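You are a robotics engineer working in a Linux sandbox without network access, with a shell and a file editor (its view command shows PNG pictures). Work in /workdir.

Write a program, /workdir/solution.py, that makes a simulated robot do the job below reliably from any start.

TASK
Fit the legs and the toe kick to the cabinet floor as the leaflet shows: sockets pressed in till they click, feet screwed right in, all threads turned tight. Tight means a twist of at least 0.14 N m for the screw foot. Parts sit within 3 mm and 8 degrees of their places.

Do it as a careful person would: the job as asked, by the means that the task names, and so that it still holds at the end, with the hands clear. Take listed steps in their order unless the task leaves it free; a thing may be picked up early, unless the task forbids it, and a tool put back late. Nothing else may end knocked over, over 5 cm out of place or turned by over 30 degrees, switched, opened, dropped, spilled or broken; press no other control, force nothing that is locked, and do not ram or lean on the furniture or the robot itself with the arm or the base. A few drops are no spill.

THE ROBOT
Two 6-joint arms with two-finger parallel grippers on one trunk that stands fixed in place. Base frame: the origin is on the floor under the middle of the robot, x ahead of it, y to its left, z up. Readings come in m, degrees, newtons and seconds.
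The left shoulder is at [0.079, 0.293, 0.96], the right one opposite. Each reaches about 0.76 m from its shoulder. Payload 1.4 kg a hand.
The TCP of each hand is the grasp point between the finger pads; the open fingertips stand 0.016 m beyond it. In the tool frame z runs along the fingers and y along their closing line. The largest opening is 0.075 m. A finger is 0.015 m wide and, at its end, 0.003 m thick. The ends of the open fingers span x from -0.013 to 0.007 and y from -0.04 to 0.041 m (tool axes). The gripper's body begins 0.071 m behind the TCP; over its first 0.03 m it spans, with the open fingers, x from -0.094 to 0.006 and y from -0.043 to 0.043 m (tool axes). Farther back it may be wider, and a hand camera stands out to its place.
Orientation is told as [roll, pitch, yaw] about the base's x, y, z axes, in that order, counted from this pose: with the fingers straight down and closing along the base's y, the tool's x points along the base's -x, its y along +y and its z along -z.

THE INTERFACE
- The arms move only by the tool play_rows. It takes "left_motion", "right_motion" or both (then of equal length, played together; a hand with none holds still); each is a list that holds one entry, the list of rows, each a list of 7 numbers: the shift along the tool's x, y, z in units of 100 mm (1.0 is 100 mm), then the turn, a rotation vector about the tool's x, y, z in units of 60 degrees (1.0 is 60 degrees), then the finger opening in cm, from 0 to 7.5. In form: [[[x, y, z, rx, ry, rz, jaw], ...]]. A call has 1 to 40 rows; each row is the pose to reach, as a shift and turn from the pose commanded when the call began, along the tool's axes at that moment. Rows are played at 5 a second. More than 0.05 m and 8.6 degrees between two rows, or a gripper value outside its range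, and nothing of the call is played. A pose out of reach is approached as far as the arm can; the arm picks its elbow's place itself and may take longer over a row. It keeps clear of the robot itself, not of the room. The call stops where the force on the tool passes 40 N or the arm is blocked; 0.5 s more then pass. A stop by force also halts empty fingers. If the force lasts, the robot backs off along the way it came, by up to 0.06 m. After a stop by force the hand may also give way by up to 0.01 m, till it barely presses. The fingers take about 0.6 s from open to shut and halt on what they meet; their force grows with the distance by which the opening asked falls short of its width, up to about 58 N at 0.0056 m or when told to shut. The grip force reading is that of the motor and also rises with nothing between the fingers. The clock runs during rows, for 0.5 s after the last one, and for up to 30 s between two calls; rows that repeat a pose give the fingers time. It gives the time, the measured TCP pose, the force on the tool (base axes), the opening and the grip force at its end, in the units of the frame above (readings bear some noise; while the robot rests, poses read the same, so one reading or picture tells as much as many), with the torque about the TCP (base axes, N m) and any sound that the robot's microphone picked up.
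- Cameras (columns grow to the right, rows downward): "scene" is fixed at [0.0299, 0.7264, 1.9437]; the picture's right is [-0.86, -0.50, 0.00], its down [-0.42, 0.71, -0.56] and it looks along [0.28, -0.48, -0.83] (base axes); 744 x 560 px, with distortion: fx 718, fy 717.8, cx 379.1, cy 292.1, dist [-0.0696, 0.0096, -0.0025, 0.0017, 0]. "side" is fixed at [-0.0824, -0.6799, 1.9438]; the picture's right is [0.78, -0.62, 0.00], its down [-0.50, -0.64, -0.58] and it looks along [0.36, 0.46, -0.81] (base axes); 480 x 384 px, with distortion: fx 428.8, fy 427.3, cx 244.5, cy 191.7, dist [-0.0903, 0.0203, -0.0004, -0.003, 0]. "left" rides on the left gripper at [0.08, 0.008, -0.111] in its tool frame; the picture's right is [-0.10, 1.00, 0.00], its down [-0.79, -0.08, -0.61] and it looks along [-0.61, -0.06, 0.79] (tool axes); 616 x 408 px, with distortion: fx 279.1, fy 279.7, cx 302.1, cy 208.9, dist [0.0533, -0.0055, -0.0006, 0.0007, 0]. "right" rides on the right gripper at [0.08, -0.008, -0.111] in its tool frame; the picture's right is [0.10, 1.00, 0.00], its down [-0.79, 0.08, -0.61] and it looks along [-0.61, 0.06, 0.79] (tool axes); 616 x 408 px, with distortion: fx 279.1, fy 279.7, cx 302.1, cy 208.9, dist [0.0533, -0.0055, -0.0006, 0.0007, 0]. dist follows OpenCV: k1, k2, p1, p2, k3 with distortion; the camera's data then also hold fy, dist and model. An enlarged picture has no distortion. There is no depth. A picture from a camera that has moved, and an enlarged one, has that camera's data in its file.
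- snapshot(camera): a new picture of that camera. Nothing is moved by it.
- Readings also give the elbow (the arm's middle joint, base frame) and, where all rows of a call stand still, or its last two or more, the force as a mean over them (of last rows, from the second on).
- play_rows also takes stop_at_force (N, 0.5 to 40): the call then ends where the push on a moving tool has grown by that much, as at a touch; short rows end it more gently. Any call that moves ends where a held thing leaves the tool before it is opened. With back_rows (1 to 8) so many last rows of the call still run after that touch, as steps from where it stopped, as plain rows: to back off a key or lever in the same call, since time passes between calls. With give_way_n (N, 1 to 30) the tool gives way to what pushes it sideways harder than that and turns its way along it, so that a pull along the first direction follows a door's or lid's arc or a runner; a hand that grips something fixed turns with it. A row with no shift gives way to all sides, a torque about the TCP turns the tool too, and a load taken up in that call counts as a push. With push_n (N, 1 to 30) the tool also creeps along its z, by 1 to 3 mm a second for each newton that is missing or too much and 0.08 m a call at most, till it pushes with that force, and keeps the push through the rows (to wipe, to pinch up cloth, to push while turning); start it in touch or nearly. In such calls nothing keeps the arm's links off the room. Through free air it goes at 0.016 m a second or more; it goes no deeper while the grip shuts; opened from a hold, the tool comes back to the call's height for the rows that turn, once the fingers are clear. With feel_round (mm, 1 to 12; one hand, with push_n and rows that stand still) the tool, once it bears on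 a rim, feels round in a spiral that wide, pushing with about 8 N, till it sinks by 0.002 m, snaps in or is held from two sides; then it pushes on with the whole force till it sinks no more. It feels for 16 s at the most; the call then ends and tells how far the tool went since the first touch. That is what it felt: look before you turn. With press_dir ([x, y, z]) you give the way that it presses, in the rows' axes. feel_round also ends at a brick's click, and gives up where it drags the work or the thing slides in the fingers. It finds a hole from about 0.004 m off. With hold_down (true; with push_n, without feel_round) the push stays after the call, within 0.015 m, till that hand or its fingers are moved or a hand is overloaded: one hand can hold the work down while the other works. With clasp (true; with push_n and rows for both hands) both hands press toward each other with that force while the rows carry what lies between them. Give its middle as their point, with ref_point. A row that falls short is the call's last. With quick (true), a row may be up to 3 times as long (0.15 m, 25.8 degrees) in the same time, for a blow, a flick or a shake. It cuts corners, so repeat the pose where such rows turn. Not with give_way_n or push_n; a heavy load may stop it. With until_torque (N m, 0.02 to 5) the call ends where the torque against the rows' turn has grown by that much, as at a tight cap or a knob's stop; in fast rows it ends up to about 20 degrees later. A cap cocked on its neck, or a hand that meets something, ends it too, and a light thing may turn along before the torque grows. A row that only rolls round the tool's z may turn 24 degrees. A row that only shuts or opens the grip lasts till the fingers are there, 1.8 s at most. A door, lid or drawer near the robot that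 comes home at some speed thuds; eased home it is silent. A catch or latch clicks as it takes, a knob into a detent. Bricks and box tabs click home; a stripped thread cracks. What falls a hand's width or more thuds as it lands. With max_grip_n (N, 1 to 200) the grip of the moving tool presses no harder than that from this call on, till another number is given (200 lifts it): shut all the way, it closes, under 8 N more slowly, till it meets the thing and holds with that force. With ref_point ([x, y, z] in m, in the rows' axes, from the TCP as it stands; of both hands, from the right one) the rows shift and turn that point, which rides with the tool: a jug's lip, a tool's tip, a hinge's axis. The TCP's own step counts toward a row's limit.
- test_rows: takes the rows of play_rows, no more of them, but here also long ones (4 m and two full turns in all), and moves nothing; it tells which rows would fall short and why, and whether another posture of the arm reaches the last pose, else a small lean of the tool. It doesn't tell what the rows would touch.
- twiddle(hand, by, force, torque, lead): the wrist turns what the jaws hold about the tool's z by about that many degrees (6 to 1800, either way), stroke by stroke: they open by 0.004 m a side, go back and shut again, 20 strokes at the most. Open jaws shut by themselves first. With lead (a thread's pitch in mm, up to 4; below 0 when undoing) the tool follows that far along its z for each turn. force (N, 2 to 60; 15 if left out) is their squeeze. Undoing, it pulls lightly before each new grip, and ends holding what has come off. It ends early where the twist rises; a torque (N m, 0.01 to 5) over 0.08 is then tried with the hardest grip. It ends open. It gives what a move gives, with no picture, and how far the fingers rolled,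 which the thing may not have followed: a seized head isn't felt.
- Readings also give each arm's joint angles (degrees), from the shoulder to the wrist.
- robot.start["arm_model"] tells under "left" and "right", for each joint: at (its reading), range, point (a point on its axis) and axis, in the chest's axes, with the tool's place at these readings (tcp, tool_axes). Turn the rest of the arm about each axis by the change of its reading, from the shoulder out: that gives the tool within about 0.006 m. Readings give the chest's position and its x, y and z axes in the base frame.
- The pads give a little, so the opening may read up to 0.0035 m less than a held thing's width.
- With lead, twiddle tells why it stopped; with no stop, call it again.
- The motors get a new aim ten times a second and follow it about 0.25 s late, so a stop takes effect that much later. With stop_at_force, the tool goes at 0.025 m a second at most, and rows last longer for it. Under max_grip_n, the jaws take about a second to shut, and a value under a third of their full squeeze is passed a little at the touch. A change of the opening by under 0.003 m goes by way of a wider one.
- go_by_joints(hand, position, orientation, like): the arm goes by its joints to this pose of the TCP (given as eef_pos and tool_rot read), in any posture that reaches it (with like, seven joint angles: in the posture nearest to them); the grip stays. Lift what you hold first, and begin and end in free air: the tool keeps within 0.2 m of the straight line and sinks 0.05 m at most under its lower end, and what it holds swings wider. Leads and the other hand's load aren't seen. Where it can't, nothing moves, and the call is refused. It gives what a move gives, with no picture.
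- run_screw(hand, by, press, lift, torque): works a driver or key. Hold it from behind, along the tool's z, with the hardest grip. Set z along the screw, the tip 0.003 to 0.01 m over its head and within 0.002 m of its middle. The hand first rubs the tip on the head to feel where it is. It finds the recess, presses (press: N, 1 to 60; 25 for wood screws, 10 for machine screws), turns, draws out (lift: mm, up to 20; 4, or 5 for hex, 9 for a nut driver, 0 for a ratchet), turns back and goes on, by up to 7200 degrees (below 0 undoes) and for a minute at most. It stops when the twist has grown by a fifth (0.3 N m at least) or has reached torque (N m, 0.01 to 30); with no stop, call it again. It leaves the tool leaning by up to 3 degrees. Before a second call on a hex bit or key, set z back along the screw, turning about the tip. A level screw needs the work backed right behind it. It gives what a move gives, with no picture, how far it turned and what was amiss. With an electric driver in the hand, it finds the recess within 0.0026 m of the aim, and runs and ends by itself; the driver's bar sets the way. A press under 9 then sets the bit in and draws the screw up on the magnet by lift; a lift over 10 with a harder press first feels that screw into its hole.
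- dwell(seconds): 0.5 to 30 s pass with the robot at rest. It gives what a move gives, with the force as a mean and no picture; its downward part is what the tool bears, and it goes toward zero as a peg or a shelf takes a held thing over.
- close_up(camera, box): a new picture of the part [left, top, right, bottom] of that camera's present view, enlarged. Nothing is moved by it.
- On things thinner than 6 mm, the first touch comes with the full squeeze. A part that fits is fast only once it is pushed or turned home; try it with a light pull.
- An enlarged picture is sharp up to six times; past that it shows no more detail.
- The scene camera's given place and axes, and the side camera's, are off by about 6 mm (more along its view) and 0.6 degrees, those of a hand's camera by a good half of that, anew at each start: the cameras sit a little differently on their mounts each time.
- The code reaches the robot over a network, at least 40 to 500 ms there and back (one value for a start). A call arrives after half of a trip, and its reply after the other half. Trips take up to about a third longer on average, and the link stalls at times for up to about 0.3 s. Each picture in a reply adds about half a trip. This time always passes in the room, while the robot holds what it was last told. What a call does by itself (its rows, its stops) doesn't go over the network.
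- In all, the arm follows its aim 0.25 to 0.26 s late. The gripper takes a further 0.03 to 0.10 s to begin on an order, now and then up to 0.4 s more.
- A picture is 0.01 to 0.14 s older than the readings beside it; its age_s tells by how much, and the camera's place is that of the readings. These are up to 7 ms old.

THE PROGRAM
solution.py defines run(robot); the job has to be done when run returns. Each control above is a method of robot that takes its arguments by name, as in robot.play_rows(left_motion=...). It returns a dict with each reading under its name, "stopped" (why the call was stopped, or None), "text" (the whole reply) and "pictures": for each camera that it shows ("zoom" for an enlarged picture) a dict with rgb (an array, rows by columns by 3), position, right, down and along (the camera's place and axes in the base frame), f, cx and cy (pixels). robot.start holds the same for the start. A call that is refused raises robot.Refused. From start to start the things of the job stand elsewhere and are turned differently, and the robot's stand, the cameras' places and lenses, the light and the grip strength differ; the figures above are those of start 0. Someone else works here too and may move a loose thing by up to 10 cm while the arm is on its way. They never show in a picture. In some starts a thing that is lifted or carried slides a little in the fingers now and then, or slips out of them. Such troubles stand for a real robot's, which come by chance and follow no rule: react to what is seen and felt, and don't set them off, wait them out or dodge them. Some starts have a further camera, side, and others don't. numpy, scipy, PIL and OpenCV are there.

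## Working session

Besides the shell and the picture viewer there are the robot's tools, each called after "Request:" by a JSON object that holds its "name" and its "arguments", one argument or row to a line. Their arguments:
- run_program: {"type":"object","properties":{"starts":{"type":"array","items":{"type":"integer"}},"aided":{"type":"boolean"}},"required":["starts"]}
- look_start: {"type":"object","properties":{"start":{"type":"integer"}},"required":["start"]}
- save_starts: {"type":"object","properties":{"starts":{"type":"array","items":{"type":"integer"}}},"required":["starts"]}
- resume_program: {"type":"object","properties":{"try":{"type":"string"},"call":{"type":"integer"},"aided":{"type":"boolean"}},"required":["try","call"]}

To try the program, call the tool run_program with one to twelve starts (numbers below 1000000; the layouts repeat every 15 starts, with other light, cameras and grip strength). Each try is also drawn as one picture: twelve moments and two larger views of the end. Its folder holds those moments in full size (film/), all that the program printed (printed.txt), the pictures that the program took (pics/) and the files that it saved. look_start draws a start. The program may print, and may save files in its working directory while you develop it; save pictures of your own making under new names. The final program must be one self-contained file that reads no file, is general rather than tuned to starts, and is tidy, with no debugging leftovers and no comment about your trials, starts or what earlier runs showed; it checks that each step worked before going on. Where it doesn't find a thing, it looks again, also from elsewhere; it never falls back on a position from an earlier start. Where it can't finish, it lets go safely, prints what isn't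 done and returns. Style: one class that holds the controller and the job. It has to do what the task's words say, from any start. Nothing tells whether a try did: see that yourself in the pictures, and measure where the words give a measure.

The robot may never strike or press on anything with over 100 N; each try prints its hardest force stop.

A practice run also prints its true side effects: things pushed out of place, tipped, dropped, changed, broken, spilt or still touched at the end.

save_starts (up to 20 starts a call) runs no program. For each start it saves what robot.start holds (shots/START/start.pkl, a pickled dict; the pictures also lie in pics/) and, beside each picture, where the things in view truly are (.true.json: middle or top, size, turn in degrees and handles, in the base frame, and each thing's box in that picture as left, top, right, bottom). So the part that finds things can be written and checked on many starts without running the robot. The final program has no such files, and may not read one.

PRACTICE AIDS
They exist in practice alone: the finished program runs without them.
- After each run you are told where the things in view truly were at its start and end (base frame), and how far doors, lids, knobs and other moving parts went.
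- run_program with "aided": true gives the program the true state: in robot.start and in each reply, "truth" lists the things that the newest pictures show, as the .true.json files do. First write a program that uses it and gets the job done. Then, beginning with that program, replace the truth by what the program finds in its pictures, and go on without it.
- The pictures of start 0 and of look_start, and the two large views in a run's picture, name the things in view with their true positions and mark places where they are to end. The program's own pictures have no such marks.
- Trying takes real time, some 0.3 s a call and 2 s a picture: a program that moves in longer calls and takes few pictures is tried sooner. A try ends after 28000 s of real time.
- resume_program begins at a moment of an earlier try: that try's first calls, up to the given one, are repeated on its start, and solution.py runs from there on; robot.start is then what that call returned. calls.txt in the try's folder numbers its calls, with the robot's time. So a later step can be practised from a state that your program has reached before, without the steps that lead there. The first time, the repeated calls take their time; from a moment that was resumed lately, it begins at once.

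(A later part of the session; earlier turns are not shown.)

```bash
cd /workdir && cat src/l_handle.py
```

```text
    # -------------------------------------------------------------------------------------- taking and leaving

    def prospects(self, kind, tilted, fitting, without, reserved):
        """Where a part in the hand may go, with the cost from there on; and the cost onward from each grasp.

        It goes to an open leg if it is for fitting now, or to a free spot from which it is taken anew.
        """
        bodies, alike = self.bodies(*without), like_turns(kind)
        goals = np.array([level(*LEGS[leg], kind.seat) for leg in self.open_legs(kind.name)])
        goal_costs = 6.0 * (goals[:, 0, 3] < 0)
        direct = np.min([folded(kind, grasp_table(self.arms, kind, goal, bodies, kind.entry - kind.seat + HOVER)) + cost
                         for goal, cost in zip(goals, goal_costs)], 0) + blindness(grasps(kind.name)[0][0])
        reserved = [*reserved, *((leg, 85 * MM) for leg in LEGS), *(((KICK_READY[0, 3], y), 60 * MM) for y in (-0.04, 0.04))]
        rests, tables, risks = [], [], []
        for number, spot in enumerate(staging_spots(self.bodies(), self.grounds(), reserved)):
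            for tilt in kind.tilts[:2 if tilted and number < 7 else 1]:
                for yaw in YAWS[::2] if tilt else YAWS[:1]:
                    rest = level(*spot, yaw) @ resting(kind, tilt)
                    if distances(carry(shift(z=12 * MM) @ rest, kind.shape.corners), bodies).min() > 10 * MM:
                        table = grasp_table(self.arms, kind, rest, bodies)
                        for turn in range(1 if tilt and kind.name == "socket" else direct.shape[1]):
                            rests.append(rest @ spin(2, YAWS[turn]))
                            tables.append(folded(kind, np.roll(table, -turn, 1)))
                            risks.append(6.0 * (kind.name == "tube" and not tilt))
        if not rests:
            raise RuntimeError("there is no free spot on the bench")
        held, rest_costs = staging_costs(direct, np.array(tables), np.array(risks))
        if not fitting:
            goal_costs, rest_costs = goal_costs + np.inf, np.minimum(rest_costs, 10 * STAGING)
            held = (np.array(tables) + rest_costs[:, None, None, None, None]).min(0)
        goals, rests = ((np.array(poses)[:, None] @ alike).reshape(-1, 4, 4) for poses in (goals, rests))
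        return SimpleNamespace(held=np.tile(held, (1, len(alike), 1, 1)), goals=goals, rests=rests,
                               goal_costs=np.repeat(goal_costs, len(alike)), rest_costs=np.repeat(rest_costs, len(alike)))

    def rise_for(self, thing):
        """How far a thing has to be lifted to be free."""
        on_leg = np.linalg.norm(LEGS - thing.pose[:2, 3], axis=1).min() < 10 * MM
        return max(RISE, (thing.kind.entry + HOVER - thing.pose[2, 3]) * on_leg)

    def best_grasp(self, thing, prospects, without=(), near=None):
        """The best way to take a part; where an arm is given as near, one that differs little from how that stands."""
        kind, bodies = thing.kind, self.bodies(thing, *without)
        poses = grasps(kind.name)[0]
        table = grasp_table(self.arms, kind, thing.pose, bodies, self.rise_for(thing)) + prospects.held
        table += self.random.uniform(0, min(self.setbacks, 4), table.shape[:3] + (1,))
        for number, arm in enumerate(self.arms):
            if arm is near:
                table[number] += 1.5 * (3 - np.einsum("ij,...ij", self.pose(arm)[:3, :3], (thing.pose @ poses)[..., :3, :3])) * 4
            elif near or self.parked(arm):
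                table[number] += 5 if near else 1
        best = np.unravel_index(table.argmin(), table.shape)
        return SimpleNamespace(cost=table[best], arm=self.arms[best[0]], pose=poses[best[1:]], thing=thing, prospects=prospects)

    def plan(self, parts, fitting, without=(), reserved=()):
        """The best grasp of any of these parts of one kind, or None."""
        tilted = any(lean(part.pose) > 30 * DEG for part in parts)
        prospects = self.prospects(parts[0].kind, tilted, fitting, [*without, *parts[:len(parts) == 1]], reserved)
        best = min((self.best_grasp(part, prospects, without) for part in parts), key=lambda grasp: grasp.cost)
        return best if np.isfinite(best.cost) else None

    def look_closely(self, arm, thing):
        """Measures a resting thing anew with the camera of the hand that is over it."""
        corners = carry(thing.pose, thing.kind.shape.corners)
        fit = self.refit([self.photo(arm.name, corners, 0.3)], thing, 4 * MM)
        if not fit or fit.score < LIKELY:
            fit = best_of((fit, self.refit([self.photo(arm.name, corners, 1.0)], thing, 10 * MM)))
        if not fit or fit.score < FOUND:
            self.doubts.append(middle_of(thing))
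            self.forget(thing)
            raise RuntimeError(f"the {thing.kind.name} isn't where it was seen")
        thing.pose = fit.pose

    def go_over(self, grasp):
        grasp.arm.gap = min(grasp.thing.kind.width + SPARE, OPEN)
        self.travel(grasp.arm, joints_for(grasp.arm, shift(z=self.rise_for(grasp.thing)) @ grasp.thing.pose @ grasp.pose)[0])

    def fetch(self, grasp):
        """Goes to a part, looks at it, and takes it with the grasp that then seems best. Gives the arm, or None
        if the part turns out to lie so that no grasp serves."""
        thing = grasp.thing
        for _ in range(3):
            self.go_over(grasp)
            arm = grasp.arm
            self.look_closely(arm, thing)
            grasp = self.best_grasp(thing, grasp.prospects, near=arm)
            if np.isinf(grasp.cost):
                return None
            if grasp.arm is arm and np.linalg.norm(to_twist(inverse(self.pose(arm)) @ thing.pose @ grasp.pose)[3:]) < 25 * DEG:
                break
        self.go_over(grasp)
        self.close_on(grasp.arm, thing, thing.pose @ grasp.pose)
        self.move(grasp.arm, shift(z=self.rise_for(thing)) @ thing.pose @ grasp.pose, 0.4)
        self.regard_load(grasp.arm)
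        return grasp.arm

    def draw_nearer(self, nip):
        """Draws a part that no grasp reaches towards the arm, by the fingertips."""
        arm, part, how = nip.arm, nip.part, nips(nip.part.kind.name)
        arm.gap, place = how.gap, middle_of(part)
        self.travel(arm, joints_for(arm, shift(z=NIP_RISE) @ nip.hand @ how.back)[0])
        self.look_closely(arm, part)
        hand = rigid(place=middle_of(part) - place) @ nip.hand
        for pose in (shift(z=0.0 if how.gap else 12 * MM) @ hand @ how.back, hand):
            self.trim(arm, 0.7)
            self.move(arm, pose, 0.15)
        self.settle(arm, 1 * MM)
        self.forget(part)
        self.surveyed = False
        self.set_gap(arm, 0, max_grip_n=10)
        for share in (0.1, 0.3, 0.6, 1):
            end = rigid(place=share * nip.way + how.lift * UP) @ hand
            self.move(arm, end, 0.15)
            self.trim(arm, 0.6)
        self.set_gap(arm, how.gap)
        end = end @ how.back if how.gap else rigid(place=14 * MM * UP - 22 * MM * unit(nip.way)) @ end
        self.move(arm, end, 0.15)
        self.move(arm, shift(z=RISE) @ end, 0.3)

    def close_on(self, arm, thing, hand):
        """Brings the open hand down to a pose at a thing, and grips the thing."""
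        self.trim(arm)
        self.move(arm, shift(z=0.7 * RISE) @ hand)
        self.trim(arm, 0.7)
        self.move(arm, hand, 0.35)
        if self.settle(arm, 1.5 * MM) > (12 if thing.kind.large else 7) * MM:
            raise RuntimeError(f"the hand didn't get down to the {thing.kind.name}")
        self.set_gap(arm, 0, max_grip_n=200)
        self.forget(thing)
        if not -4.5 * MM < self.width(arm) - thing.kind.width < 2.5 * MM:
            raise RuntimeError(f"the fingers didn't close on the {thing.kind.name}")
        arm.load = SimpleNamespace(kind=thing.kind, grip=inverse(self.pose(arm)) @ thing.pose, width=self.width(arm), origin=thing.pose)

    def holds(self, arm):
        return arm.load is not None and abs(self.width(arm) - arm.load.width) < 6 * MM

    def regard_load(self, arm, also=np.zeros((0, 3))):
        """Measures how a part sits in the hand, in a picture that also shows some points. Gives that picture."""
        load = arm.load
        if not self.holds(arm):
            raise RuntimeError(f"the {load.kind.name} has left the hand")
        view = self.photo(arm.name, np.vstack([carry(self.load_pose(arm), load.kind.shape.corners), also]))
        best = None
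        for scale in (1, 3):
            fit = fit_shape([view], load.kind.shape, self.load_pose(arm), held_spread(load, scale), self.screens(), 3 * scale)
            best = fit if fit and (not best or fit.score > best.score) else best
            if best and best.score > SURE:
                break
        if best and best.score < FOUND:
            raise RuntimeError(f"the {load.kind.name} isn't seen in the hand")
        if best:
            load.grip = inverse(self.pose(arm)) @ best.pose
        return view

    def load_joints(self, arm, pose):
        """Joint angles that bring the load to a pose."""
        return joints_for(arm, pose @ inverse(arm.load.grip))[0]

    def bear(self, arm, pose, force):
        """Aims the load at a pose and bears down on it with a force."""
        order = self.load_joints(arm, pose) + self.leaning(arm, -UP * force, pose[:3, 3])
        stopped = self.play(arm, np.array([(arm.aim + order) / 2, order, order]))
        if not self.holds(arm):
            raise RuntimeError(f"the {arm.load.kind.name} has left the hand")
        return stopped

    def release(self, arm, rise):
        """Eases off, opens the fingers and rises."""
        self.play(arm, arm.joints[None])
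        hand, arm.load = true_pose(arm, arm.aim), None
        self.set_gap(arm, self.width(arm) + SPARE + 2 * MM)
        self.move(arm, shift(z=rise) @ hand, 0.5)

    def best_place(self, arm, poses, costs, rise):
        """The cost and the pose of the best of some places for the load."""
        usable = np.isfinite(costs)
        costs = costs[usable] + pose_costs(arm, poses[usable] @ inverse(arm.load.grip), arm.load.width + SPARE, self.bodies(), rise, 25 * DEG)
        return (costs.min(), poses[usable][costs.argmin()]) if len(costs) else (np.inf, None)

    def set_down(self, arm, prospects):
        """Sets the load down on the best free spot, or else where it came from."""
        cost, rest = self.best_place(arm, prospects.rests, np.minimum(prospects.rest_costs, 10 * STAGING), RISE)
        rest, kind = rest if np.isfinite(cost) else arm.load.origin, arm.load.kind
        self.travel(arm, self.load_joints(arm, shift(z=RISE) @ rest))
        self.regard_load(arm)
        self.trim(arm)
        self.move(arm, shift(z=8 * MM) @ rest @ inverse(arm.load.grip), 0.4)
        self.trim(arm, 0.7)
        self.move(arm, shift(z=-1 * MM) @ rest @ inverse(arm.load.grip), 0.06)
        self.bear(arm, shift(z=-3 * MM) @ rest, 2)
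        thing = SimpleNamespace(kind=kind, pose=shift(*(self.load_pose(arm) - rest)[:2, 3]) @ rest)
        self.loose.append(thing)
        self.release(arm, RISE)
        self.look_closely(arm, thing)
```

```bash
cd /workdir && cat src/j_control.py src/d_parts.py
```

```text
class CabinetFitter:
    """The controller of both arms, and the job. A step that goes wrong raises RuntimeError."""

    def __init__(self, robot):
        self.robot = robot
        self.reading = robot.start
        self.clicked = False
        self.lenses = {name: make_view(picture) for name, picture in robot.start["pictures"].items()}
        self.stands = {name: shift(z=-BENCH_HEIGHT) @ lens.pose for name, lens in self.lenses.items() if name not in HANDS}
        self.arms = [self.make_arm(hand) for hand in HANDS]
        self.fixtures = {"bench": (BENCH, np.eye(4))}
        self.loose = []
        self.fitted = {}  # by the kind's name and the leg
        self.tight = set()
        self.kick_hung, self.hangings, self.drags = False, 0, 0
        self.doubts = []  # places where a close look didn't find what a survey had
        self.floor_seen = None
        self.framed = self.ready = self.surveyed = False
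        self.setbacks = 0
        self.random = np.random.default_rng(0)

    # ------------------------------------------------------------------------------------------ controller

    def make_arm(self, hand):
        """aim is where the joints should be, trail how far they stay behind an order, sent the last order."""
        links = arm_links(self.reading["arm_model"][hand], np.array(self.reading["chest position"]))
        read = self.read_pose(hand)
        joints = backward(links, read)[0]
        return SimpleNamespace(
            name=hand, links=links, stand=shift(z=-BENCH_HEIGHT), errors=np.zeros_like(ERROR_SPREAD), sightings=[],
            mount=inverse(read) @ self.lenses[hand].pose, joints=joints, aim=joints, sent=joints, trail=np.zeros(6),
            play=np.zeros(6), gap=OPEN, load=None, park=joints)

    def read_pose(self, hand):
        axes = Rotation.from_euler("xyz", self.reading[f"{hand}_tool_rot"], degrees=True).as_matrix()
        return rigid(axes @ FINGERS_DOWN, self.reading[f"{hand}_eef_pos"])

    def note_joints(self, arm, joints):
        arm.play = np.clip(arm.play + (joints - arm.joints) / (0.15 * DEG), -1, 1)
        arm.joints = joints

    def call(self, control, **arguments):
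        """Calls a control that moves; tells why it stopped or fell short, or None."""
        self.reading = getattr(self.robot, control)(**arguments)
        self.clicked |= "snap" in str(self.reading.get("heard"))
        for arm in self.arms:
            self.note_joints(arm, backward(arm.links, self.read_pose(arm.name))[0])
        return self.reading["stopped"] or next((key for key in self.reading if "out of reach" in key), None)

    def pose(self, arm):
        return true_pose(arm, arm.joints, arm.play)

    def load_pose(self, arm):
        return self.pose(arm) @ arm.load.grip

    def slab(self):
        arm = max(self.arms, key=lambda one: len(one.sightings))
        return SLAB, true_stand(arm, arm.errors) @ rigid(place=-hand_offset(arm.errors))

    def width(self, arm):
        return self.reading[f"{arm.name}_finger_gap"]

    def row_lengths(self, arm, path):
        """The steps of a path of joint angles as shares of what one row may take."""
        poses = forward(arm.links, path)
        steps = to_twist(inverse(poses[:-1]) @ poses[1:])
        return np.max([np.linalg.norm(steps[:, :3], axis=1) / (45 * MM), np.linalg.norm(steps[:, 3:], axis=1) / (7.8 * DEG),
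                       np.abs(np.diff(path, axis=0)).max(1) / (12 * DEG)], 0)

    def play(self, arm, path, **options):
        """Plays a path of joint angles, one row each, in as few calls as may be. Tells why it stopped, or None."""
        corners = np.vstack([arm.sent, np.clip(path + arm.trail, *(arm.links.limits + (0.3 * DEG, -0.3 * DEG)).T)])
        parts = np.ceil(self.row_lengths(arm, corners) / (2.9 if options.get("quick") else 1.04) + 1e-6).astype(int)
        orders = np.vstack([np.linspace(a, b, count + 1)[1:] for a, b, count in zip(corners, corners[1:], parts)])
        for part in np.split(orders, range(40, len(orders), 40)):
            twists = to_twist(inverse(forward(arm.links, arm.sent)) @ forward(arm.links, part))
            rows = np.c_[twists[:, :3] * 10, twists[:, 3:] / (60 * DEG), np.full(len(part), arm.gap * 100)]
            start = arm.sent
            for joints in part:
                moved = np.abs(joints - start) > 1.5 * DEG
                arm.play, start = np.where(moved, np.sign(joints - start), arm.play), np.where(moved, joints, start)
            arm.joints = np.where(start == arm.sent, arm.joints, start - arm.play * DEG)
            stopped = self.call("play_rows", **{f"{arm.name}_motion": [rows.round(6).tolist()]}, **options)
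            arm.aim, arm.sent = part[-1] - arm.trail, part[-1]
            if stopped:
                arm.aim, arm.sent, arm.trail = arm.joints, arm.joints, np.zeros(6)
                return stopped
        return None

    def follow(self, arm, path, **options):
        """Plays a path that nothing should stop, and comes to rest."""
        stopped = self.play(arm, np.vstack([path, path[-1]]), **options)
        if stopped:
            raise RuntimeError(f"the {arm.name} arm was stopped: {stopped}")

    def rows_along(self, arm, corners, speed=1.0):
        """Joint angles, a row apart, along straight lines in joint space through the corners."""
        fine = through(corners, DEG)
        cost = np.r_[0, np.cumsum(self.row_lengths(arm, fine) / speed + 1e-9)]
        pace = np.ones(int(np.ceil(cost[-1])) + (cost[-1] > 1))
        pace[[0, -1]] = 0.5
        marks = np.cumsum(pace) / pace.sum() * cost[-1]
        return np.stack([np.interp(marks, cost, column) for column in fine.T], 1)

    def move(self, arm, pose, speed=0.6):
        """Takes the TCP along a straight line to a pose, as far as that lies within reach."""
        start = true_pose(arm, arm.aim)
        line, room = joints_for(arm, blend(start, pose, np.linspace(0, 1, 2 + int(apart(start, pose) / (5 * MM)))))
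        within = np.logical_and.accumulate(room > min(room[0], 0) - 2 * DEG)
        self.follow(arm, self.rows_along(arm, [arm.aim, *line[within]], speed))

    def travel(self, arm, joints, blind=False):
        """Takes an arm round everything to some joint angles; blind, also round things that aren't known yet."""
        for other in self.arms:
            if other is not arm and not np.array_equal(joints, arm.park):
                self.park(other, blind)
        balls = hand_balls(arm, self.width(arm) if arm.load else max(self.width(arm), arm.gap))
        balls = np.vstack([balls, load_balls(arm.load)]) if arm.load else balls
        bodies = self.bodies() + [(BENCH, shift(z=0.1))] * blind + [self.slab()] * bool(arm.load)
        route = find_route(arm, arm.aim, joints, balls, bodies)
        if route is None:
            raise RuntimeError(f"there is no clear way for the {arm.name} arm")
        arm.trail = self.leaning(arm, UP * (KICK_WEIGHT if arm.load and arm.load.kind.large else 0), self.pose(arm)[:3, 3])
        self.follow(arm, np.vstack([self.rows_along(arm, stretch, 0.8 if arm.load else 1.0) for stretch in route]))

    def choose_parks(self, middle):
        """Picks for each arm a posture beside the robot in which it hides little of the bench from the fixed cameras."""
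        points = lattice((-200, 300), (-500, 500), (30, 30), 50)[:, :3]
        weights = np.where((np.abs(points[:, :2]) < 0.21).all(1), 4, 1) / len(points)
        for arm in self.arms:
            parks = [np.array([np.sign(arm.links.base[1]) * swivel, -12, 112, 70, 0, 0]) * DEG for swivel in (62, 85, 110, 135)]
            costs = [sum(weights @ hidden(points + middle, camera[:3, 3], shape.solids, pose) for camera in self.stands.values())
                     for shape, pose in (robot_shape(arm, joints) for joints in parks)]
            arm.park = parks[np.argmin(costs + 0.03 * np.arange(4) + self.random.uniform(0, 0.1 * self.setbacks, 4))]

    def parked(self, arm):
        return np.abs(arm.aim - arm.park).max() < 3 * DEG

    def park(self, arm, blind=False):
        if not self.parked(arm):
            self.travel(arm, arm.park, blind)

    def renew_order(self, arm):
        """Orders the present aim outright: rows count from the last order, which a stop leaves uncertain."""
        pose = forward(arm.links, arm.aim)
        angles = Rotation.from_matrix(pose[:3, :3] @ FINGERS_DOWN).as_euler("xyz", degrees=True)
        self.call("go_by_joints", hand=arm.name, position=pose[:3, 3].tolist(), orientation=angles.tolist(),
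                  like=list(self.reading[f"{arm.name}_joint angles"]))
        arm.sent, arm.trail = arm.aim, np.zeros(6)

    def trim(self, arm, share=1.0):
        """Takes up how far the joints stand from their aim in free air, for the next orders."""
        arm.trail = arm.trail + share * (arm.aim - arm.joints)

    def settle(self, arm, within, tries=2):
        """Works off the joints' friction until the TCP stands where it is aimed. Tells how far off it stays."""
        for _ in range(tries):
            if apart(self.pose(arm), true_pose(arm, arm.aim)) > within:
                self.trim(arm, 0.8)
                self.play(arm, arm.aim[None])
        return apart(self.pose(arm), true_pose(arm, arm.aim))

    def leaning(self, arm, force, point, torque=(0.0, 0.0, 0.0)):
        """How far the joints' aim has to lie ahead of them so that the hand bears on a point with this force."""
        lever = point - self.pose(arm)[:3, 3]
        load = np.r_[force @ arm.stand[:3, :3], (torque + np.cross(lever, force)) @ arm.stand[:3, :3]]
        return load @ jacobian(arm.links, arm.joints) / STIFFNESS

    def set_gap(self, arm, gap, **options):
        arm.gap = min(gap, OPEN)
        self.play(arm, (arm.sent - arm.trail)[None], **options)

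    # --------------------------------------------------------------------------------------------- cameras

    def camera_pose(self, name):
        if name in self.stands:
            return self.stands[name]
        arm = self.arms[HANDS.index(name)]
        return self.pose(arm) @ arm.mount @ from_twist(arm.errors[MOUNT])

    def photo(self, name, points=None, margin=0.15):
        """A picture with the best known pose of its camera; enlarged about the points where some are given."""
        lens = self.lenses[name]
        if points is None:
            picture = self.robot.snapshot(camera=name)["pictures"][name]
        else:
            pixels = np.clip(project(lens, points, self.camera_pose(name)), 0, lens.size - 1)
            share = np.clip(((pixels.max(0) - pixels.min(0)) / lens.size).max() * (1 + 2 * margin), 1 / 6, 1)
            half = lens.size * share / 2
            middle = np.clip((pixels.max(0) + pixels.min(0)) / 2, half, lens.size - half)
            window = [int(round(value)) for value in (*(middle - half), *(middle + half))]
            picture = self.robot.close_up(camera=name, box=window)["pictures"]["zoom"]
        view = make_view(picture)
        view.name = name
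        if name in HANDS:
            arm = self.arms[HANDS.index(name)]
            self.note_joints(arm, backward(arm.links, view.pose @ inverse(arm.mount))[0])
        view.pose, view.screens = self.camera_pose(name), self.camera_screens(name)
        return view

    def camera_screens(self, name):
        """What stands in a camera's way, other than the things of the job."""
        screens = [self.fixtures["leaflet"]] if "leaflet" in self.fixtures else []
        for arm in self.arms:
            screens += [robot_shape(arm, arm.joints, arm.name != name), *gripper_screens(self.pose(arm), self.width(arm))]
        return screens

    def find_floor(self):
        """Finds the cabinet floor by its holes in the fixed cameras, and refers all cameras and arms to it."""
        found = {}
        for name in self.stands:
            for tiles in ([None], [carry(shift(0.25, y), TILE) for y in (-0.3, 0.0, 0.3)]):
                views = [self.photo(name, tile, 0) for tile in tiles]
                spots = np.vstack([on_plane(view.pose, rays(view, dark_spots(view, view.focal[0] * 9 * MM)), FLOOR_TOP)
                                   for view in views])
                floor = match_pattern(spots[np.hypot(spots[:, 0], spots[:, 1]) < 0.9])
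                if floor is not None:
                    found[name] = floor
                    break
        stands, floors = {}, list(found.values())
        for name in list(self.stands) if found else ():
            given = self.stands[name]
            self.stands[name] = inverse(found.get(name, floors[0])) @ given
            view = self.photo(name, HOLES, 0.3)
            width = view.focal[0] * 8 * MM / np.linalg.norm(view.pose[:3, 3])
            fit = pose_from_holes(view, dark_spots(view, width), view.pose, np.r_[[12 * MM] * 3, [1 * DEG] * 3], 2 * width)
            self.stands[name] = given
            if fit and fit.count >= 6:
                stands[name] = fit.pose
        if not stands:
            raise RuntimeError("the cabinet floor wasn't found")
        self.stands, self.framed = stands, True
        for arm in self.arms:
            arm.stand = inverse(blend(floors[0], floors[-1], 0.5)) @ arm.stand

    def learn(self, arm, fit):
        """Adds a measured pose of the hand's camera to what is known of the arm's errors."""
        slack = np.diag(np.r_[[0.35 * MM] * 3, [0.07 * DEG] * 3] ** 2)
        weight = np.linalg.cholesky(np.linalg.inv(fit.covariance + slack)).T
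        arm.sightings.append((arm.joints, arm.play, inverse(fit.pose), weight))
        joints, play, seen, weights = (np.array(column) for column in zip(*arm.sightings))

        def misses(scaled):
            errors = scaled * ERROR_SPREAD
            cameras = true_pose(arm, joints, play, errors) @ arm.mount @ from_twist(errors[MOUNT])
            return np.r_[(weights @ to_twist(seen @ cameras)[..., None]).ravel(), scaled]

        arm.errors = least_squares(misses, arm.errors / ERROR_SPREAD, loss="soft_l1", f_scale=2.0, max_nfev=12).x * ERROR_SPREAD

    def sight_holes(self, arm):
        """Measures the pose of a hand's camera by the floor's holes, if it sees enough of them."""
        view = self.photo(arm.name)
        spots = dark_spots(view, view.focal[0] * 8 * MM / max(view.pose[2, 3] - FLOOR_TOP, 0.1))
        fit = None
        if len(arm.sightings) > 2:
            fit = pose_from_holes(view, spots, view.pose, np.r_[[5 * MM] * 3, [1 * DEG] * 3], view.focal[0] * 1.5 * DEG)
        if (fit is None or fit.count < 8) and len(spots) >= 8:
            fit = search_holes(view, spots, self.pose(arm))
        if fit and fit.count >= 6:
            self.learn(arm, fit)

    def calibrate(self, arm):
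        """Learns an arm's errors from looks at the floor in different postures; more of them where some fail."""
        base = carry(arm.stand, [arm.links.base])[0]
        for number, (turn, pitch, back, height) in enumerate(CALIBRATION):
            if number >= 7 and len(arm.sightings) >= 6:
                break
            yaw = np.arctan2(-base[1], -base[0]) + turn * DEG
            place = np.array([-back * np.cos(yaw), -back * np.sin(yaw), height])
            steps = np.arange(-0.15, 0.25, 0.01)
            poses = tool_pose(place + np.outer(steps, np.r_[unit(base[:2] - place[:2]), 0]), yaw, pitch * DEG)
            costs = pose_costs(arm, poses, OPEN, [(LEAFLET_ROOM, shift(x=-20 * MM) @ self.fixtures["leaflet"][1])], 0)
            if np.isfinite(costs).any():
                try:
                    self.travel(arm, joints_for(arm, poses[(costs + 25 * np.abs(steps)).argmin()])[0], blind=True)
                except RuntimeError:
                    self.renew_order(arm)
                self.sight_holes(arm)


def finger_shape():
    """One finger in the tool's axes, with its pad in the plane y = 0."""
    rings = [(16, -10, 4, 3), (-5, -16, 6, 8), (-35, -35, 7, 20), (-55, -50, 8, 29), (-71, -100, 8, 29)]
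    corners = [np.array([(x, y, z) for x in (near, far) for y in (0, thick)]) * MM for z, near, far, thick in rings]
    return SimpleNamespace(solids=[convex(np.vstack(pair)) for pair in zip(corners, corners[1:])])


FINGER = finger_shape()
PALM = prism(box((-94, 7), (-45, 45)), -101, -62, spacing=200)


def gripper_screens(tcp, gap):
    return [(PALM, tcp), (FINGER, tcp @ shift(y=gap / 2)), (FINGER, tcp @ shift(y=-gap / 2) @ np.diag([1.0, -1.0, 1.0, 1.0]))]


# Each part's origin is the middle of its lowest face as it is fitted; the clip's tab points along -x.
SOCKET = joined(prism(square(53.2), 10, 13.5), prism(square(39.5), 13.5, 37), prism(square(19.8), 14, 37, solid=False),
                *(prism(disc(7, 12) + peg / MM, 0, 10) for peg in PEGS))
TUBE = joined(prism(disc(34), 20, 91), prism(disc(26.8), 20, 91, solid=False), prism(square(17.6), 0, 20, spacing=1.5))
FOOT = joined(prism(disc(54.2), 26.5, 41.3), prism(disc(23.8, 24), 0, 26.5),
              prism(disc(45.3), 41, 42, solid=False), prism(disc(40.8), 41, 42, solid=False))
CLIP = joined(prism(disc(42.5), 0, 18), prism(disc(35.4), 0, 18, solid=False), prism(box((-34.3, -20.5), (-4, 4)), 0, 18),
              prism(np.array([(-10.7, 0), (10.7, 0), (10.7, 12), (6, 18), (-6, 18), (-10.7, 12)]), -37.1, -34.3,
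                    spin(2, np.pi / 2) @ spin(0, np.pi / 2)))
# The toe kick's origin is the middle of its back's lower edge; its channels face +x.
KICK = joined(prism(box((-16, 0), (-180, 180)), 0, 100, spacing=6),
              *(prism(box((0, depth), sorted((y + side * inner, y + side * outer))), low, high, spacing=5)
                for y in (-120, 120) for side in (-1, 1)
                for depth, inner, outer, low, high in ((7, 5.8, 15.2, 11.5, 58), (0.6, 15.2, 25.6, 15, 54.5))))
STAND_TOP = 6 * MM
STAND_SHAPE = joined(prism(box((-38, 22), (-92, 92)), -6, 0, spacing=20),
                     *(prism(box((-28, 12), (y - 14, y + 14)), 0, 20, spacing=20) for y in (-70, 70)))
POCKETS = np.array([(x, y, 6 * MM) for x in (-45 * MM, 45 * MM) for y in (-45 * MM, 45 * MM)])
HOLDER = joined(prism(square(160), 0, 24, spacing=6), *(prism(disc(27, 16) + pocket[:2] / MM, 6, 24, solid=False) for pocket in POCKETS))
LEG_HOLES = joined(*(prism(disc(8, 12) + peg / MM, 17, 18, solid=False) for peg in PEGS))
FLOOR = joined(prism(box(np.divide(FLOOR_X, MM), np.divide(FLOOR_Y, MM)), 0, FLOOR_TOP / MM, spacing=8))
LEAFLET = joined(prism(box((0, 0.5), (-210, 210)), 4, 301, spin(1, 30 * DEG), spacing=12),
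                 prism(box((2, 200), (-210, 210)), 0, 1, spacing=12))
LEAFLET_ROOM = joined(prism(np.array([(0, 0), (200, 0), (152, 263)]), -213, 213, spin(0, np.pi / 2), spacing=600))
# The bench, with the room that is left to the equipment beside the job.
BENCH = joined(prism(square(3000), -50, 0, spacing=3000), prism(box((80, 600), (500, 1000)), 0, 55, spacing=3000))


def make_kind(name, shape, count, colour, turns, tilts, middle, **lengths):
    """A kind of thing: how many there are, under how many turns it looks alike (0 if round), the tilts (degrees) at
    which it can rest and the height of its middle. The fingers take it at the height grip, where it has its width.
    It first meets its leg at the height entry, sinks by dip at least where it finds the opening, and goes down to seat."""
    return SimpleNamespace(name=name, shape=shape, count=count, colour=colour, turns=turns, tilts=tilts, middle=middle * MM,
                           large=bool(np.ptp(shape.corners[:, 1]) > 0.1), **{key: value * MM for key, value in lengths.items()})


KINDS = {kind.name: kind for kind in (
    make_kind("floor", FLOOR, 1, None, 1, (0,), 9),
    make_kind("leaflet", LEAFLET, 1, None, 1, (0,), 0),
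    make_kind("holder", HOLDER, 2, None, 4, (0,), 12),
    make_kind("toe kick", KICK, 1, "grey", 1, (0,), 50, width=16, grip=83),
    make_kind("socket", SOCKET, 4, "grey", 4, (0, 106, 180), 22, width=39.5, grip=29, entry=18, seat=9, dip=1.3),
    make_kind("tube", TUBE, 4, "grey", 4, (0, 90, 180), 55, width=34, grip=67, entry=46, seat=24.5, dip=2),
    make_kind("clip", CLIP, 2, "orange", 1, (0,), 9, width=42.5, grip=14, entry=115.5, seat=46, dip=2),
    make_kind("foot", FOOT, 4, "grey", 0, (0, 60, 90, 180), 32, width=54.2, grip=35, entry=115.5, seat=111, dip=3))}
LEG_PARTS = ("socket", "tube", "clip", "foot")
LARGE_THINGS = ("holder", "toe kick")
THREAD_PITCH = 5 * MM
FOOT_HOME = 96 * MM
OVER_FOOT = 140 * MM  # a hand that would hold a foot this high is clear of one on its tube
CLIP_SLACK = 3 * DEG  # how far a clip's tab may point aside
TIGHT = 0.42  # N m, well over the twist that counts as tight
KICK_WEIGHT = 4.0  # N
DRAG_FORCE = 18.0  # N, well over what it takes to slide the floor
KICK_GAP = 55 * MM
KICK_LIFT = 40 * MM  # this high, the channels are over the tabs and the lower edge still meets them
KICK_HOME = shift(-112.5 * MM, 0, FLOOR_TOP)
KICK_READY = shift(-134 * MM, 0, FLOOR_TOP)  # where the toe kick is stood before it is hung
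```

```bash
cd /workdir && cat src/n_kick.py src/k_survey.py
```

```text
    # -------------------------------------------------------------------------------------------- the toe kick

    def room_shift(self):
        """The shift of the floor that best lets the toe kick stand on it clear of the robot's slab; None if none is needed.
        Nothing may be in the floor's way but a holder, which gives way a little."""
        ready = carry(KICK_READY, KICK.edges[::2, :3])
        if distances(ready, [self.slab()]).min() > 6 * MM:
            return None
        ways = lattice((-100, 100), (-100, 100), (0, 0), 4)[:, :3]
        costs = np.linalg.norm(ways, axis=1) + 4 * np.maximum(12 * MM - distances(ready + ways[:, None], [self.slab()]).min(1), 0)
        beside = [(thing.kind.shape, thing.pose) for thing in self.loose if not self.on_floor(thing)]
        for shape, pose in beside + [body for body in self.fixtures.values() if body[0] is not BENCH]:
            points = carry(pose, shape.edges[::3, :3]) * (1, 1, 0)
            outside = np.maximum(np.subtract((FLOOR_X[0], FLOOR_Y[0]), points[:, :2] - ways[:, None, :2]),
                                 np.subtract(points[:, :2] - ways[:, None, :2], (FLOOR_X[1], FLOOR_Y[1])))
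            pushed = np.maximum(2 * MM - outside.max(2).min(1), 0)
            costs += np.where(pushed > 35 * MM * (shape is HOLDER), 1 + pushed, pushed)
        way = ways[costs.argmin()]
        return way if np.linalg.norm(way) > 5 * MM else None

    def drag_floor(self, way):
        """Draws the floor some way over the bench by the foremost socket that a hand can take along."""
        self.drags += 1
        sockets = [self.fitted["socket", leg] for leg in np.argsort(-LEGS @ way[:2])]
        tables = [sum(grasp_table(self.arms, socket.kind, pose @ socket.pose, self.bodies(socket)) for pose in (np.eye(4), shift(*way)))
                  + 30 * rank for rank, socket in enumerate(sockets)]
        if np.isinf(tables).all():
            raise RuntimeError("no socket can be reached to shift the floor")
        rank, number, *best = np.unravel_index(np.argmin(tables), np.shape(tables))
        arm, socket = self.arms[number], sockets[rank]
        arm.gap, hand = socket.kind.width + SPARE, socket.pose @ grasps("socket")[0][tuple(best)]
        self.travel(arm, joints_for(arm, shift(z=RISE) @ hand)[0])
        self.close_on(arm, socket, hand)
        arm.load, self.surveyed, hand, trail = None, False, self.pose(arm), arm.trail
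        for share in np.linspace(0.1, 1, 7):
            self.move(arm, shift(*share * way) @ hand, 0.15)
            if np.linalg.norm(self.reading[f"{arm.name}_force"][:2]) > DRAG_FORCE:
                break
            self.trim(arm, 0.7)
        arm.trail = trail
        self.play(arm, arm.joints[None])
        end = self.pose(arm) @ inverse(hand) @ socket.pose
        self.refer_to(level(*end[:2, 3], socket.kind.seat, heading(end)) @ inverse(socket.pose))
        self.release(arm, RISE)

    def kick_grasp(self, kick, goal):
        """The arm and the grasp, at the middle of the toe kick's upper edge, that best take it to a goal. To reach it
        the hand may lean across it; it rights itself in the fingers. Gives the leaning grasp and the righted one."""
        side, pitch, tilt = np.array(list(itertools.product((-90, 90), range(-20, 41, 5), range(0, 37, 3)))).T * DEG
        edge, upright = shift(-kick.kind.width / 2, 0, kick.kind.grip), grasp_poses(np.zeros(3), side, pitch, BACKS[0])
        leaning, righted = edge @ spin(1, -tilt) @ upright, edge @ upright
        costs = np.array([pose_costs(arm, kick.pose @ leaning, KICK_GAP, self.bodies(kick), askew=45 * DEG)
                          + pose_costs(arm, goal @ righted, KICK_GAP, self.bodies(kick)) + (tilt / (8 * DEG)) ** 2 + 3 * pitch ** 2
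                          for arm in self.arms])
        costs += self.random.uniform(0, min(self.setbacks, 3), costs.shape)
        number, best = np.unravel_index(costs.argmin(), costs.shape)
        if np.isinf(costs.min()):
            raise RuntimeError("the toe kick can't be reached")
        return self.arms[number], leaning[best], righted[best]

    def see_kick(self, guess, spreads, screens):
        """The fit of the toe kick near a pose in the fixed cameras; None where they show too little of that place."""
        views = [self.photo(name, carry(guess, KICK.corners), 0.08) for name in self.stands]
        fit = best_of(fit_shape(views, KICK, guess, spread, screens, 6) for spread in spreads)
        return fit if fit and shows_enough(fit, KINDS["toe kick"]) else None

    def see_standing(self, kick):
        """Measures the standing toe kick anew. Tells whether it was seen."""
        height = max(ground_height(middle_of(kick)[None], self.grounds()[:1])[0], STAND_TOP)
        kick.pose = level(*kick.pose[:2, 3], height, heading(kick.pose))
        spreads = [resting_spread(kick.pose, size * MM, 0.2 * MM, 1.2 * DEG, 0, 0.15 * DEG) for size in (2.5, 7)]
        fit = self.see_kick(kick.pose, spreads, [*self.grounds(), *self.screens(kick)])
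        if fit and fit.score > FOUND:
            kick.pose = fit.pose
        return fit and fit.score > FOUND

    def regard_kick(self, arm):
        """Measures how the toe kick hangs in the hand, whose own camera sees it only edge on."""
        if not self.holds(arm):
            raise RuntimeError("the toe kick has left the hand")
        for _ in range(2):
            guess = self.load_pose(arm)
            fit = self.see_kick(guess, [held_spread(arm.load, scale) for scale in (1, 3)], self.screens())
            if fit and fit.score > FOUND:
                arm.load.grip = inverse(self.pose(arm)) @ fit.pose
            if not fit or fit.score > SURE or apart(fit.pose, guess) < 2 * MM:
                return

    def take_kick(self, kick, goal):
        """Takes the toe kick and lifts it free. Gives the arm."""
        arm, leaning, righted = self.kick_grasp(kick, goal)
        arm.gap = KICK_GAP
        self.travel(arm, joints_for(arm, shift(z=RISE) @ kick.pose @ leaning)[0])
        self.see_standing(kick)
        spread = np.r_[4 * MM, 0.3 * MM, 0.2 * MM, 0.05 * DEG, 0.2 * DEG, 1 * DEG]
        fit = fit_shape([self.photo(arm.name)], KICK, kick.pose, spread, self.screens(kick))
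        if not fit or fit.score < FOUND:
            raise RuntimeError("the toe kick isn't where it was seen")
        kick.pose, hand = fit.pose, fit.pose @ leaning
        self.close_on(arm, kick, hand)
        arm.load.grip = inverse(righted @ from_twist(to_twist(inverse(arm.load.grip @ leaning)) * (1, 0, 1, 0, 1, 0)))
        arm.trail = arm.trail + self.leaning(arm, UP * KICK_WEIGHT, hand[:3, 3])
        self.move(arm, shift(z=RISE) @ hand, 0.25)
        self.regard_kick(arm)
        return arm

    def put_kick(self, arm):
        """Stands the toe kick in the hand on the floor, in front of the legs."""
        self.travel(arm, self.load_joints(arm, shift(z=35 * MM) @ KICK_READY))
        self.trim(arm)
        self.regard_kick(arm)
        self.move(arm, shift(z=12 * MM) @ KICK_READY @ inverse(arm.load.grip), 0.2)
        self.settle(arm, 1.5 * MM)
        self.move(arm, shift(z=-1 * MM) @ KICK_READY @ inverse(arm.load.grip), 0.06)
        self.bear(arm, shift(z=-2 * MM) @ KICK_READY, KICK_WEIGHT)
        self.leave_kick(arm)

    def leave_kick(self, arm):
        """Lets go of the toe kick where it stands on the floor."""
        here = self.load_pose(arm)
        kick = SimpleNamespace(kind=arm.load.kind, pose=level(*here[:2, 3], FLOOR_TOP, heading(here)))
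        self.loose.append(kick)
        arm.trail = arm.trail - self.leaning(arm, UP * KICK_WEIGHT, self.pose(arm)[:3, 3])
        self.release(arm, RISE + 10 * MM)
        self.park(arm)
        if not self.see_standing(kick):
            raise RuntimeError("the toe kick isn't seen standing")

    def stand_kick(self, kick):
        self.put_kick(self.take_kick(kick, KICK_READY))

    def see_tabs(self):
        """Where the middle between the clips' tabs is."""
        tabs = []
        for clip in (self.fitted["clip", leg] for leg in FRONT_LEGS):
            views = [self.photo(name, carry(clip.pose, CLIP.corners), 0.5) for name in self.stands]
            fit = fit_shape(views, CLIP, clip.pose, np.r_[1 * MM, 1 * MM, 0.1 * MM, 1e-3, 1e-3, 3 * DEG], self.screens(clip))
            clip.pose = fit.pose if fit and fit.score > FOUND else clip.pose
            tabs.append(carry(clip.pose, [(-37.1 * MM, 0, 0)])[0])
        return np.mean(tabs, 0)

    def hang_kick(self):
        """Does the next thing towards having the toe kick on the tabs, or sees that it is there."""
        for arm in self.arms:
            self.park(arm)
        self.follow_floor()
        kick = next(iter(self.things("toe kick")), None)
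        if not kick:
            raise RuntimeError("the toe kick isn't to be seen standing")
        if apart(kick.pose, KICK_READY) > 35 * MM:
            return self.stand_kick(kick)
        seen, channels = self.see_standing(kick), np.array([(0, 0.12, 0), (0, -0.12, 0)])
        misses = np.abs(carry(kick.pose, channels) - carry(KICK_HOME, channels))
        self.kick_hung = seen and misses[:, 0].max() < 3.2 * MM and misses[:, 1].max() < (1.8 + 0.2 * self.hangings) * MM
        if not self.kick_hung:
            home = shift(*self.see_tabs()[:2], FLOOR_TOP)
            arm = self.take_kick(kick, KICK_HOME)
            self.feel_onto_tabs(arm, home)
            self.centre_kick(arm)
            self.hangings += 1
            self.leave_kick(arm)

    def feel_onto_tabs(self, arm, home):
        """Tries wherever the channels most likely meet the tabs, until the toe kick slides down."""
        offsets = np.arange(-20, 21) * 0.4 * MM
        belief, drift = np.exp(-(offsets / MM) ** 2 / 3) + 0.05 * np.exp(-(offsets / MM) ** 2 / 24), 0.0
        for number in range(9):
            aim = offsets[ndimage.gaussian_filter1d(belief, 3).argmax()]
            over = shift(y=aim - drift, z=KICK_LIFT) @ home
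            self.move(arm, shift(x=-15 * MM, z=15 * MM) @ over @ inverse(arm.load.grip), 0.3)
            if number:
                self.regard_kick(arm)
            stuck = self.slide_kick(arm, over)
            if stuck is None:
                return
            reached = stuck[1, 3] - home[1, 3]
            drift = np.clip(drift + 0.5 * (reached - aim), -3 * MM, 3 * MM)
            belief *= 1 - 0.7 / (1 + np.exp((np.abs(offsets - reached) - 1.5 * MM) / (0.3 * MM)))
        raise RuntimeError("the toe kick doesn't go down on the tabs")

    def slide_kick(self, arm, over):
        """Leans the toe kick's back lightly against the tabs and lowers it to the floor. Where it sticks, it is lifted
        again, and that pose is given."""
        for back, share in ((9 * MM, 0.8), (3 * MM, 0.6)):
            self.move(arm, shift(x=-back, z=back) @ over @ inverse(arm.load.grip), 0.12)
            self.trim(arm, share)
        push, down = self.leaning(arm, np.array([1.5, 0, 0]), over[:3, 3]), self.leaning(arm, -UP * 2, self.pose(arm)[:3, 3])
        self.follow(arm, self.load_joints(arm, over) + np.outer((0.3, 0.6, 1), push))
        start = over
        for drop, least in ((17 * MM, 11 * MM), (KICK_LIFT + 3 * MM, KICK_LIFT - 5 * MM)):
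            end = shift(z=-drop) @ over
            self.follow(arm, self.load_joints(arm, blend(start, end, np.linspace(0.15, 1, 7))) + push + down)
            start, here = end, self.load_pose(arm)
            if here[2, 3] > over[2, 3] - least:
                self.follow(arm, self.load_joints(arm, blend(here, shift(z=5 * MM) @ over, np.linspace(0, 1, 5))))
                return here
        return None

    def centre_kick(self, arm):
        """Shifts the hung toe kick along its length, the clips turning with it, until it is flush with the floor's sides."""
        self.play(arm, arm.joints[None])
        self.regard_kick(arm)
        goal = self.pose(arm)[1, 3] - self.load_pose(arm)[1, 3]
        for _ in range(6):
            miss = goal - self.pose(arm)[1, 3]
            if abs(miss) > 0.8 * MM:
                self.move(arm, shift(y=np.clip(miss, -2.5 * MM, 2.5 * MM)) @ true_pose(arm, arm.aim), 0.1)

    # ------------------------------------------------------------------------------------------------- the job

    def clear_view(self, middle):
        self.choose_parks(middle)
        for arm in self.arms:
            self.park(arm)
            self.renew_order(arm)

    def prepare(self):
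        """Finds the floor and the leaflet, and learns the arms' errors."""
        if not self.framed:
            self.clear_view((0.42, 0, 0))
            self.find_floor()
        self.clear_view((0, 0, 0))
        if "leaflet" not in self.fixtures:
            self.find_leaflet()
        for arm in self.arms:
            if len(arm.sightings) < 5:
                self.calibrate(arm)
        self.ready = True

    def let_go(self, arm):
        """After a setback: sets down what the hand still holds, or just opens it, and rises clear."""
        if self.holds(arm) and not hasattr(arm.load, "troubled"):
            arm.load.troubled, kind = True, arm.load.kind
            height = 60 * MM if kind.large else kind.entry + HOVER
            self.move(arm, shift(z=max(height - self.load_pose(arm)[2, 3], 5 * MM)) @ self.pose(arm), 0.3)
            if kind.large:
                self.put_kick(arm)
            else:
                self.set_down(arm, self.prospects(kind, True, False, (), ()))
        arm.load = None
        if self.pose(arm)[2, 3] < 0.17:
            self.play(arm, arm.joints[None])
            self.set_gap(arm, max(arm.gap, self.width(arm) + SPARE))
            self.follow(arm, self.rows_along(arm, way_up(arm, arm.aim, 0.18 - self.pose(arm)[2, 3], 0), 0.5))

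    def still_to_do(self):
        steps = [f"{len(self.open_legs(name))} x {name}" for name in LEG_PARTS if self.open_legs(name)]
        steps += [f"{len(LEGS) - len(self.tight)} x screwing a foot tight"] * (len(self.tight) < len(LEGS))
        return steps + ["the toe kick"] * (not self.kick_hung)

    def next_step(self):
        """Does the next thing in the leaflet's order."""
        slack = [leg for name, leg in self.fitted if name == "foot" and leg not in self.tight]
        names = [name for name in LEG_PARTS if self.open_legs(name)]
        way = self.room_shift() if names[:1] == ["tube"] and self.drags < 4 else None
        if way is not None:
            self.drag_floor(way)
        elif slack:
            self.screw(slack[0])
        elif names:
            self.advance(names[0])
        else:
            self.hang_kick()

    def work(self):
        """Works through the job; after each setback it lets go, looks at everything anew and goes on from there."""
        steps = 0
        while self.still_to_do() and self.setbacks <= MOST_SETBACKS and steps < MOST_STEPS:
            try:
                if self.surveyed:
                    steps += 1
                    self.next_step()
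                else:
                    for arm in self.arms:
                        self.let_go(arm)
                    if not self.ready:
                        self.prepare()
                    self.survey()
                    self.surveyed = True
            except (RuntimeError, ValueError, self.robot.Refused) as trouble:
                self.setbacks, self.surveyed = self.setbacks + 1, False
                print(f"Setback: {trouble}.")
        for arm in self.arms:
            for step in (self.let_go, self.let_go, self.park):
                try:
                    step(arm)
                except (RuntimeError, ValueError, self.robot.Refused) as trouble:
                    print(f"While clearing the {arm.name} hand: {trouble}.")
        print(f"Not done: {', '.join(self.still_to_do())}." if self.still_to_do() else "The legs and the toe kick are fitted.")

    # ---------------------------------------------------------------------------------- what is on the bench

    def things(self, name):
        return [thing for thing in self.loose if thing.kind.name == name]

    def known(self):
        return [*self.loose, *self.fitted.values()]

    def missing(self, name):
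        return KINDS[name].count - sum(thing.kind.name == name for thing in self.known())

    def open_legs(self, name):
        return [leg for leg in (FRONT_LEGS if name == "clip" else range(len(LEGS))) if (name, leg) not in self.fitted]

    def screens(self, *without):
        return [(thing.kind.shape, thing.pose) for thing in self.known() if all(thing is not other for other in without)]

    def bodies(self, *without):
        return [*self.fixtures.values(), (FLOOR, np.eye(4)), *self.screens(*without)]

    def grounds(self):
        return [(FLOOR, np.eye(4)), *((HOLDER, holder.pose) for holder in self.things("holder"))]

    def forget(self, thing):
        self.loose = [other for other in self.loose if other is not thing]

    def find_leaflet(self):
        views = [self.photo(name, carry(shift(0.3), TILE), 0) for name in self.stands]
        fit = search_views(views, KINDS["leaflet"], (0.2, 0.4, -0.2, 0.2))
        if not fit or fit.score < FOUND - 0.04 * self.setbacks:
            raise RuntimeError("the leaflet wasn't found")
        self.fixtures["leaflet"] = (LEAFLET_ROOM, fit.pose)

    def follow_floor(self):
        """Measures where the floor lies now, and refers everything to that."""
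        views = [self.photo(name, FLOOR.corners, 0.25) for name in self.stands]
        fit = fit_shape(views, FLOOR, np.eye(4), resting_spread(np.eye(4), 4 * MM, 0.1 * MM, 1 * DEG, 0, 0.02 * DEG), self.screens())
        if not fit or fit.score < SURE:
            fit = best_of((fit, search_views(views, KINDS["floor"], (-0.15, 0.15, -0.15, 0.15))))
        if not fit or fit.score < LIKELY:
            return
        floor = level(*fit.pose[:2, 3], 0, heading(fit.pose))
        self.floor_seen = floor if self.floor_seen is None else self.floor_seen
        moved = floor @ inverse(self.floor_seen)
        if np.abs(carry(moved, HOLES) - HOLES).max() > 1 * MM:
            self.refer_to(moved)

    def on_floor(self, thing):
        return ground_height(thing.pose[None, :3, 3], self.grounds()[:1])[0] > 0

    def refer_to(self, floor):
        """Refers everything to a new pose of the floor."""
        back = inverse(floor)
        self.stands = {name: back @ pose for name, pose in self.stands.items()}
        self.fixtures = {name: (shape, back @ pose) for name, (shape, pose) in self.fixtures.items()}
        for arm in self.arms:
            arm.stand = back @ arm.stand
        for thing in self.loose:
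            thing.pose = thing.pose if self.on_floor(thing) else back @ thing.pose

    def refit(self, views, thing, sideways):
        """The fit of a resting thing near where it is thought to be, or None if too little of that place shows."""
        spread = resting_spread(thing.pose, sideways, 2 * MM, (1.5 if thing.kind.large else 5) * DEG,
                                20 * DEG * (thing.kind.name == "tube"))
        fit = fit_shape(views, thing.kind.shape, thing.pose, spread, [*self.grounds()[:1], *self.screens(thing)])
        return fit if fit and shows_enough(fit, thing.kind, 0.6) else None

    def rating(self, views, thing):
        """How well the cameras that should see a thing do show it; the better where two of them agree."""
        scores = {}
        for view in views:
            fit = self.refit([view], thing, 2.5 * MM)
            if fit:
                scores[view.name] = max(scores.get(view.name, 0), fit.score)
        return np.mean(list(scores.values())) + 0.07 * (len(scores) - 1) if scores else 0.0

    def wanted(self, thing):
        """Whether a thing that seems to be seen is one that is missing."""
        middle = middle_of(thing)
        doubted = sum(np.linalg.norm(middle - place) < 15 * MM for place in self.doubts) > 1
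        return self.missing(thing.kind.name) > 0 and not doubted and not overlaps(thing.kind, middle[None], self.known())[0]

    def accept(self, fits, score):
        for fit in sorted(fits, key=lambda one: -one.score):
            if fit.score > score and self.wanted(fit):
                self.loose.append(SimpleNamespace(kind=fit.kind, pose=fit.pose))

    def spot_things(self, views):
        """Looks in the views for what is missing: the large things first, then upright parts, then fallen ones.

        Gives the fits that remain in doubt.
        """
        fits = []
        for names, tilts, least, score in ((LARGE_THINGS, slice(1), FOUND, HINT), (LEG_PARTS, slice(1), HINT, SURE),
                                           (LEG_PARTS, slice(1, None), HINT, CERTAIN)):
            for view, name in itertools.product(views, names):
                if self.missing(name) and KINDS[name].tilts[tilts]:
                    for fit in search_view(view, KINDS[name], KINDS[name].tilts[tilts], BENCH_AREA, self.grounds(),
                                           self.known(), 3 + 2 * self.missing(name)):
                        if fit.score > least and self.wanted(fit):
                            fit.score = self.rating(views, fit) if len(views) > 1 else fit.score
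                            fits.append(fit)
                            self.accept([fit] * (name in LEG_PARTS), CERTAIN + 0.04)
            self.accept(fits, score)
        return sorted(filter(self.wanted, fits), key=lambda fit: -fit.score)

    def look_over(self, place):
        """A picture of a place on the bench from above, by the hand that gets there best; None if neither does."""
        choices = []
        for arm in self.arms:
            base = carry(arm.stand, [arm.links.base])[0]
            turn, pitch, height = np.array(list(itertools.product((0, -25, 25), range(-10, 46, 5), (0.19, 0.22, 0.25)))).T
            poses = tool_pose(height[:, None] * UP, np.arctan2(*(place - base[:2])[::-1]) + turn * DEG, pitch * DEG)
            cameras = poses @ arm.mount
            sights = cameras[:, :3, :3] @ (0, -0.3, 1)
            poses[:, :2, 3] += place - (cameras[:, :3, 3] - sights * cameras[:, 2:3, 3] / sights[:, 2:])[:, :2]
            costs = pose_costs(arm, poses, OPEN, self.bodies() + [(BENCH, shift(z=0.1))], 0) + np.abs(pitch) / 10 - height * 15
            choices.append((costs.min(), arm, poses[costs.argmin()]))
        cost, arm, pose = min(choices, key=lambda choice: choice[0])
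        if np.isinf(cost):
            return None
        self.travel(arm, joints_for(arm, pose)[0], blind=True)
        return self.photo(arm.name)

    def survey(self):
        """Finds every loose thing anew: in the fixed cameras, then with the hands' cameras what those don't show."""
        for arm in self.arms:
            self.park(arm, blind=True)
            self.renew_order(arm)
        self.follow_floor()
        views = [self.photo(name, carry(shift(y=y), TILE), 0) for y in (0.0, 0.34, -0.34) for name in self.stands]
        lost = [thing for thing in self.loose if self.rating(views, thing) < (FOUND if thing.kind.large else LIKELY)]
        for thing in lost:
            self.forget(thing)
        self.check_open_legs(views)
        hints, looks = self.spot_things(views), []
        for hint, place in [*((hint, middle_of(hint)[:2]) for hint in lost + hints), *((None, place) for place in LOOKOUTS)]:
            needed = self.wanted(hint) if hint else any(map(self.missing, LARGE_THINGS + LEG_PARTS))
            if needed and all(np.linalg.norm(np.subtract(place, other)) > 60 * MM for other in looks):
                looks.append(place)
                view = self.look_over(np.array(place))
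                hints += self.spot_things([view] if view else [])
        self.accept(hints, LIKELY)
        self.accept([hint for hint in hints if hint.kind.large], FOUND)
        for kick in self.things("toe kick"):
            self.see_standing(kick)
            self.fixtures.setdefault("stand", (STAND_SHAPE, level(*kick.pose[:2, 3], STAND_TOP, heading(kick.pose))))

    def check_open_legs(self, views):
        """Finds a part that has come to rest on its leg although it wasn't seen home."""
        for name in [name for name in LEG_PARTS if self.open_legs(name)][:1]:
            kind = KINDS[name]
            for leg in self.open_legs(name):
                yaws = YAWS if name == "clip" else YAWS[:1]
                spread = np.r_[np.array([1.5, 1.5, 3]) * MM, np.array([1, 1, 4]) * DEG]
                fits = [fit_shape(views, kind.shape, level(*LEGS[leg], kind.seat, yaw), spread, self.screens(), 1) for yaw in yaws]
                fit = best_of(fits)
                if fit and fit.score > LIKELY and self.missing(name):
                    self.note_on_leg(SimpleNamespace(kind=kind, pose=fit.pose), leg, 1.5 * MM)

    def note_on_leg(self, part, leg, slack):
        """Counts a part that was seen on its leg as fitted if it is low enough and turned right, else as loose."""
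        kind = part.kind
        turned = kind.name == "clip" and abs(heading(part.pose)) > CLIP_SLACK
        if turned or (part.pose[2, 3] > kind.seat + slack and kind.name != "foot"):
            self.loose.append(part)
        else:
            self.fitted[kind.name, leg] = part
            part.pose = level(*(part.pose[:2, 3] if kind.name != "socket" else LEGS[leg]), kind.seat, heading(part.pose))
```

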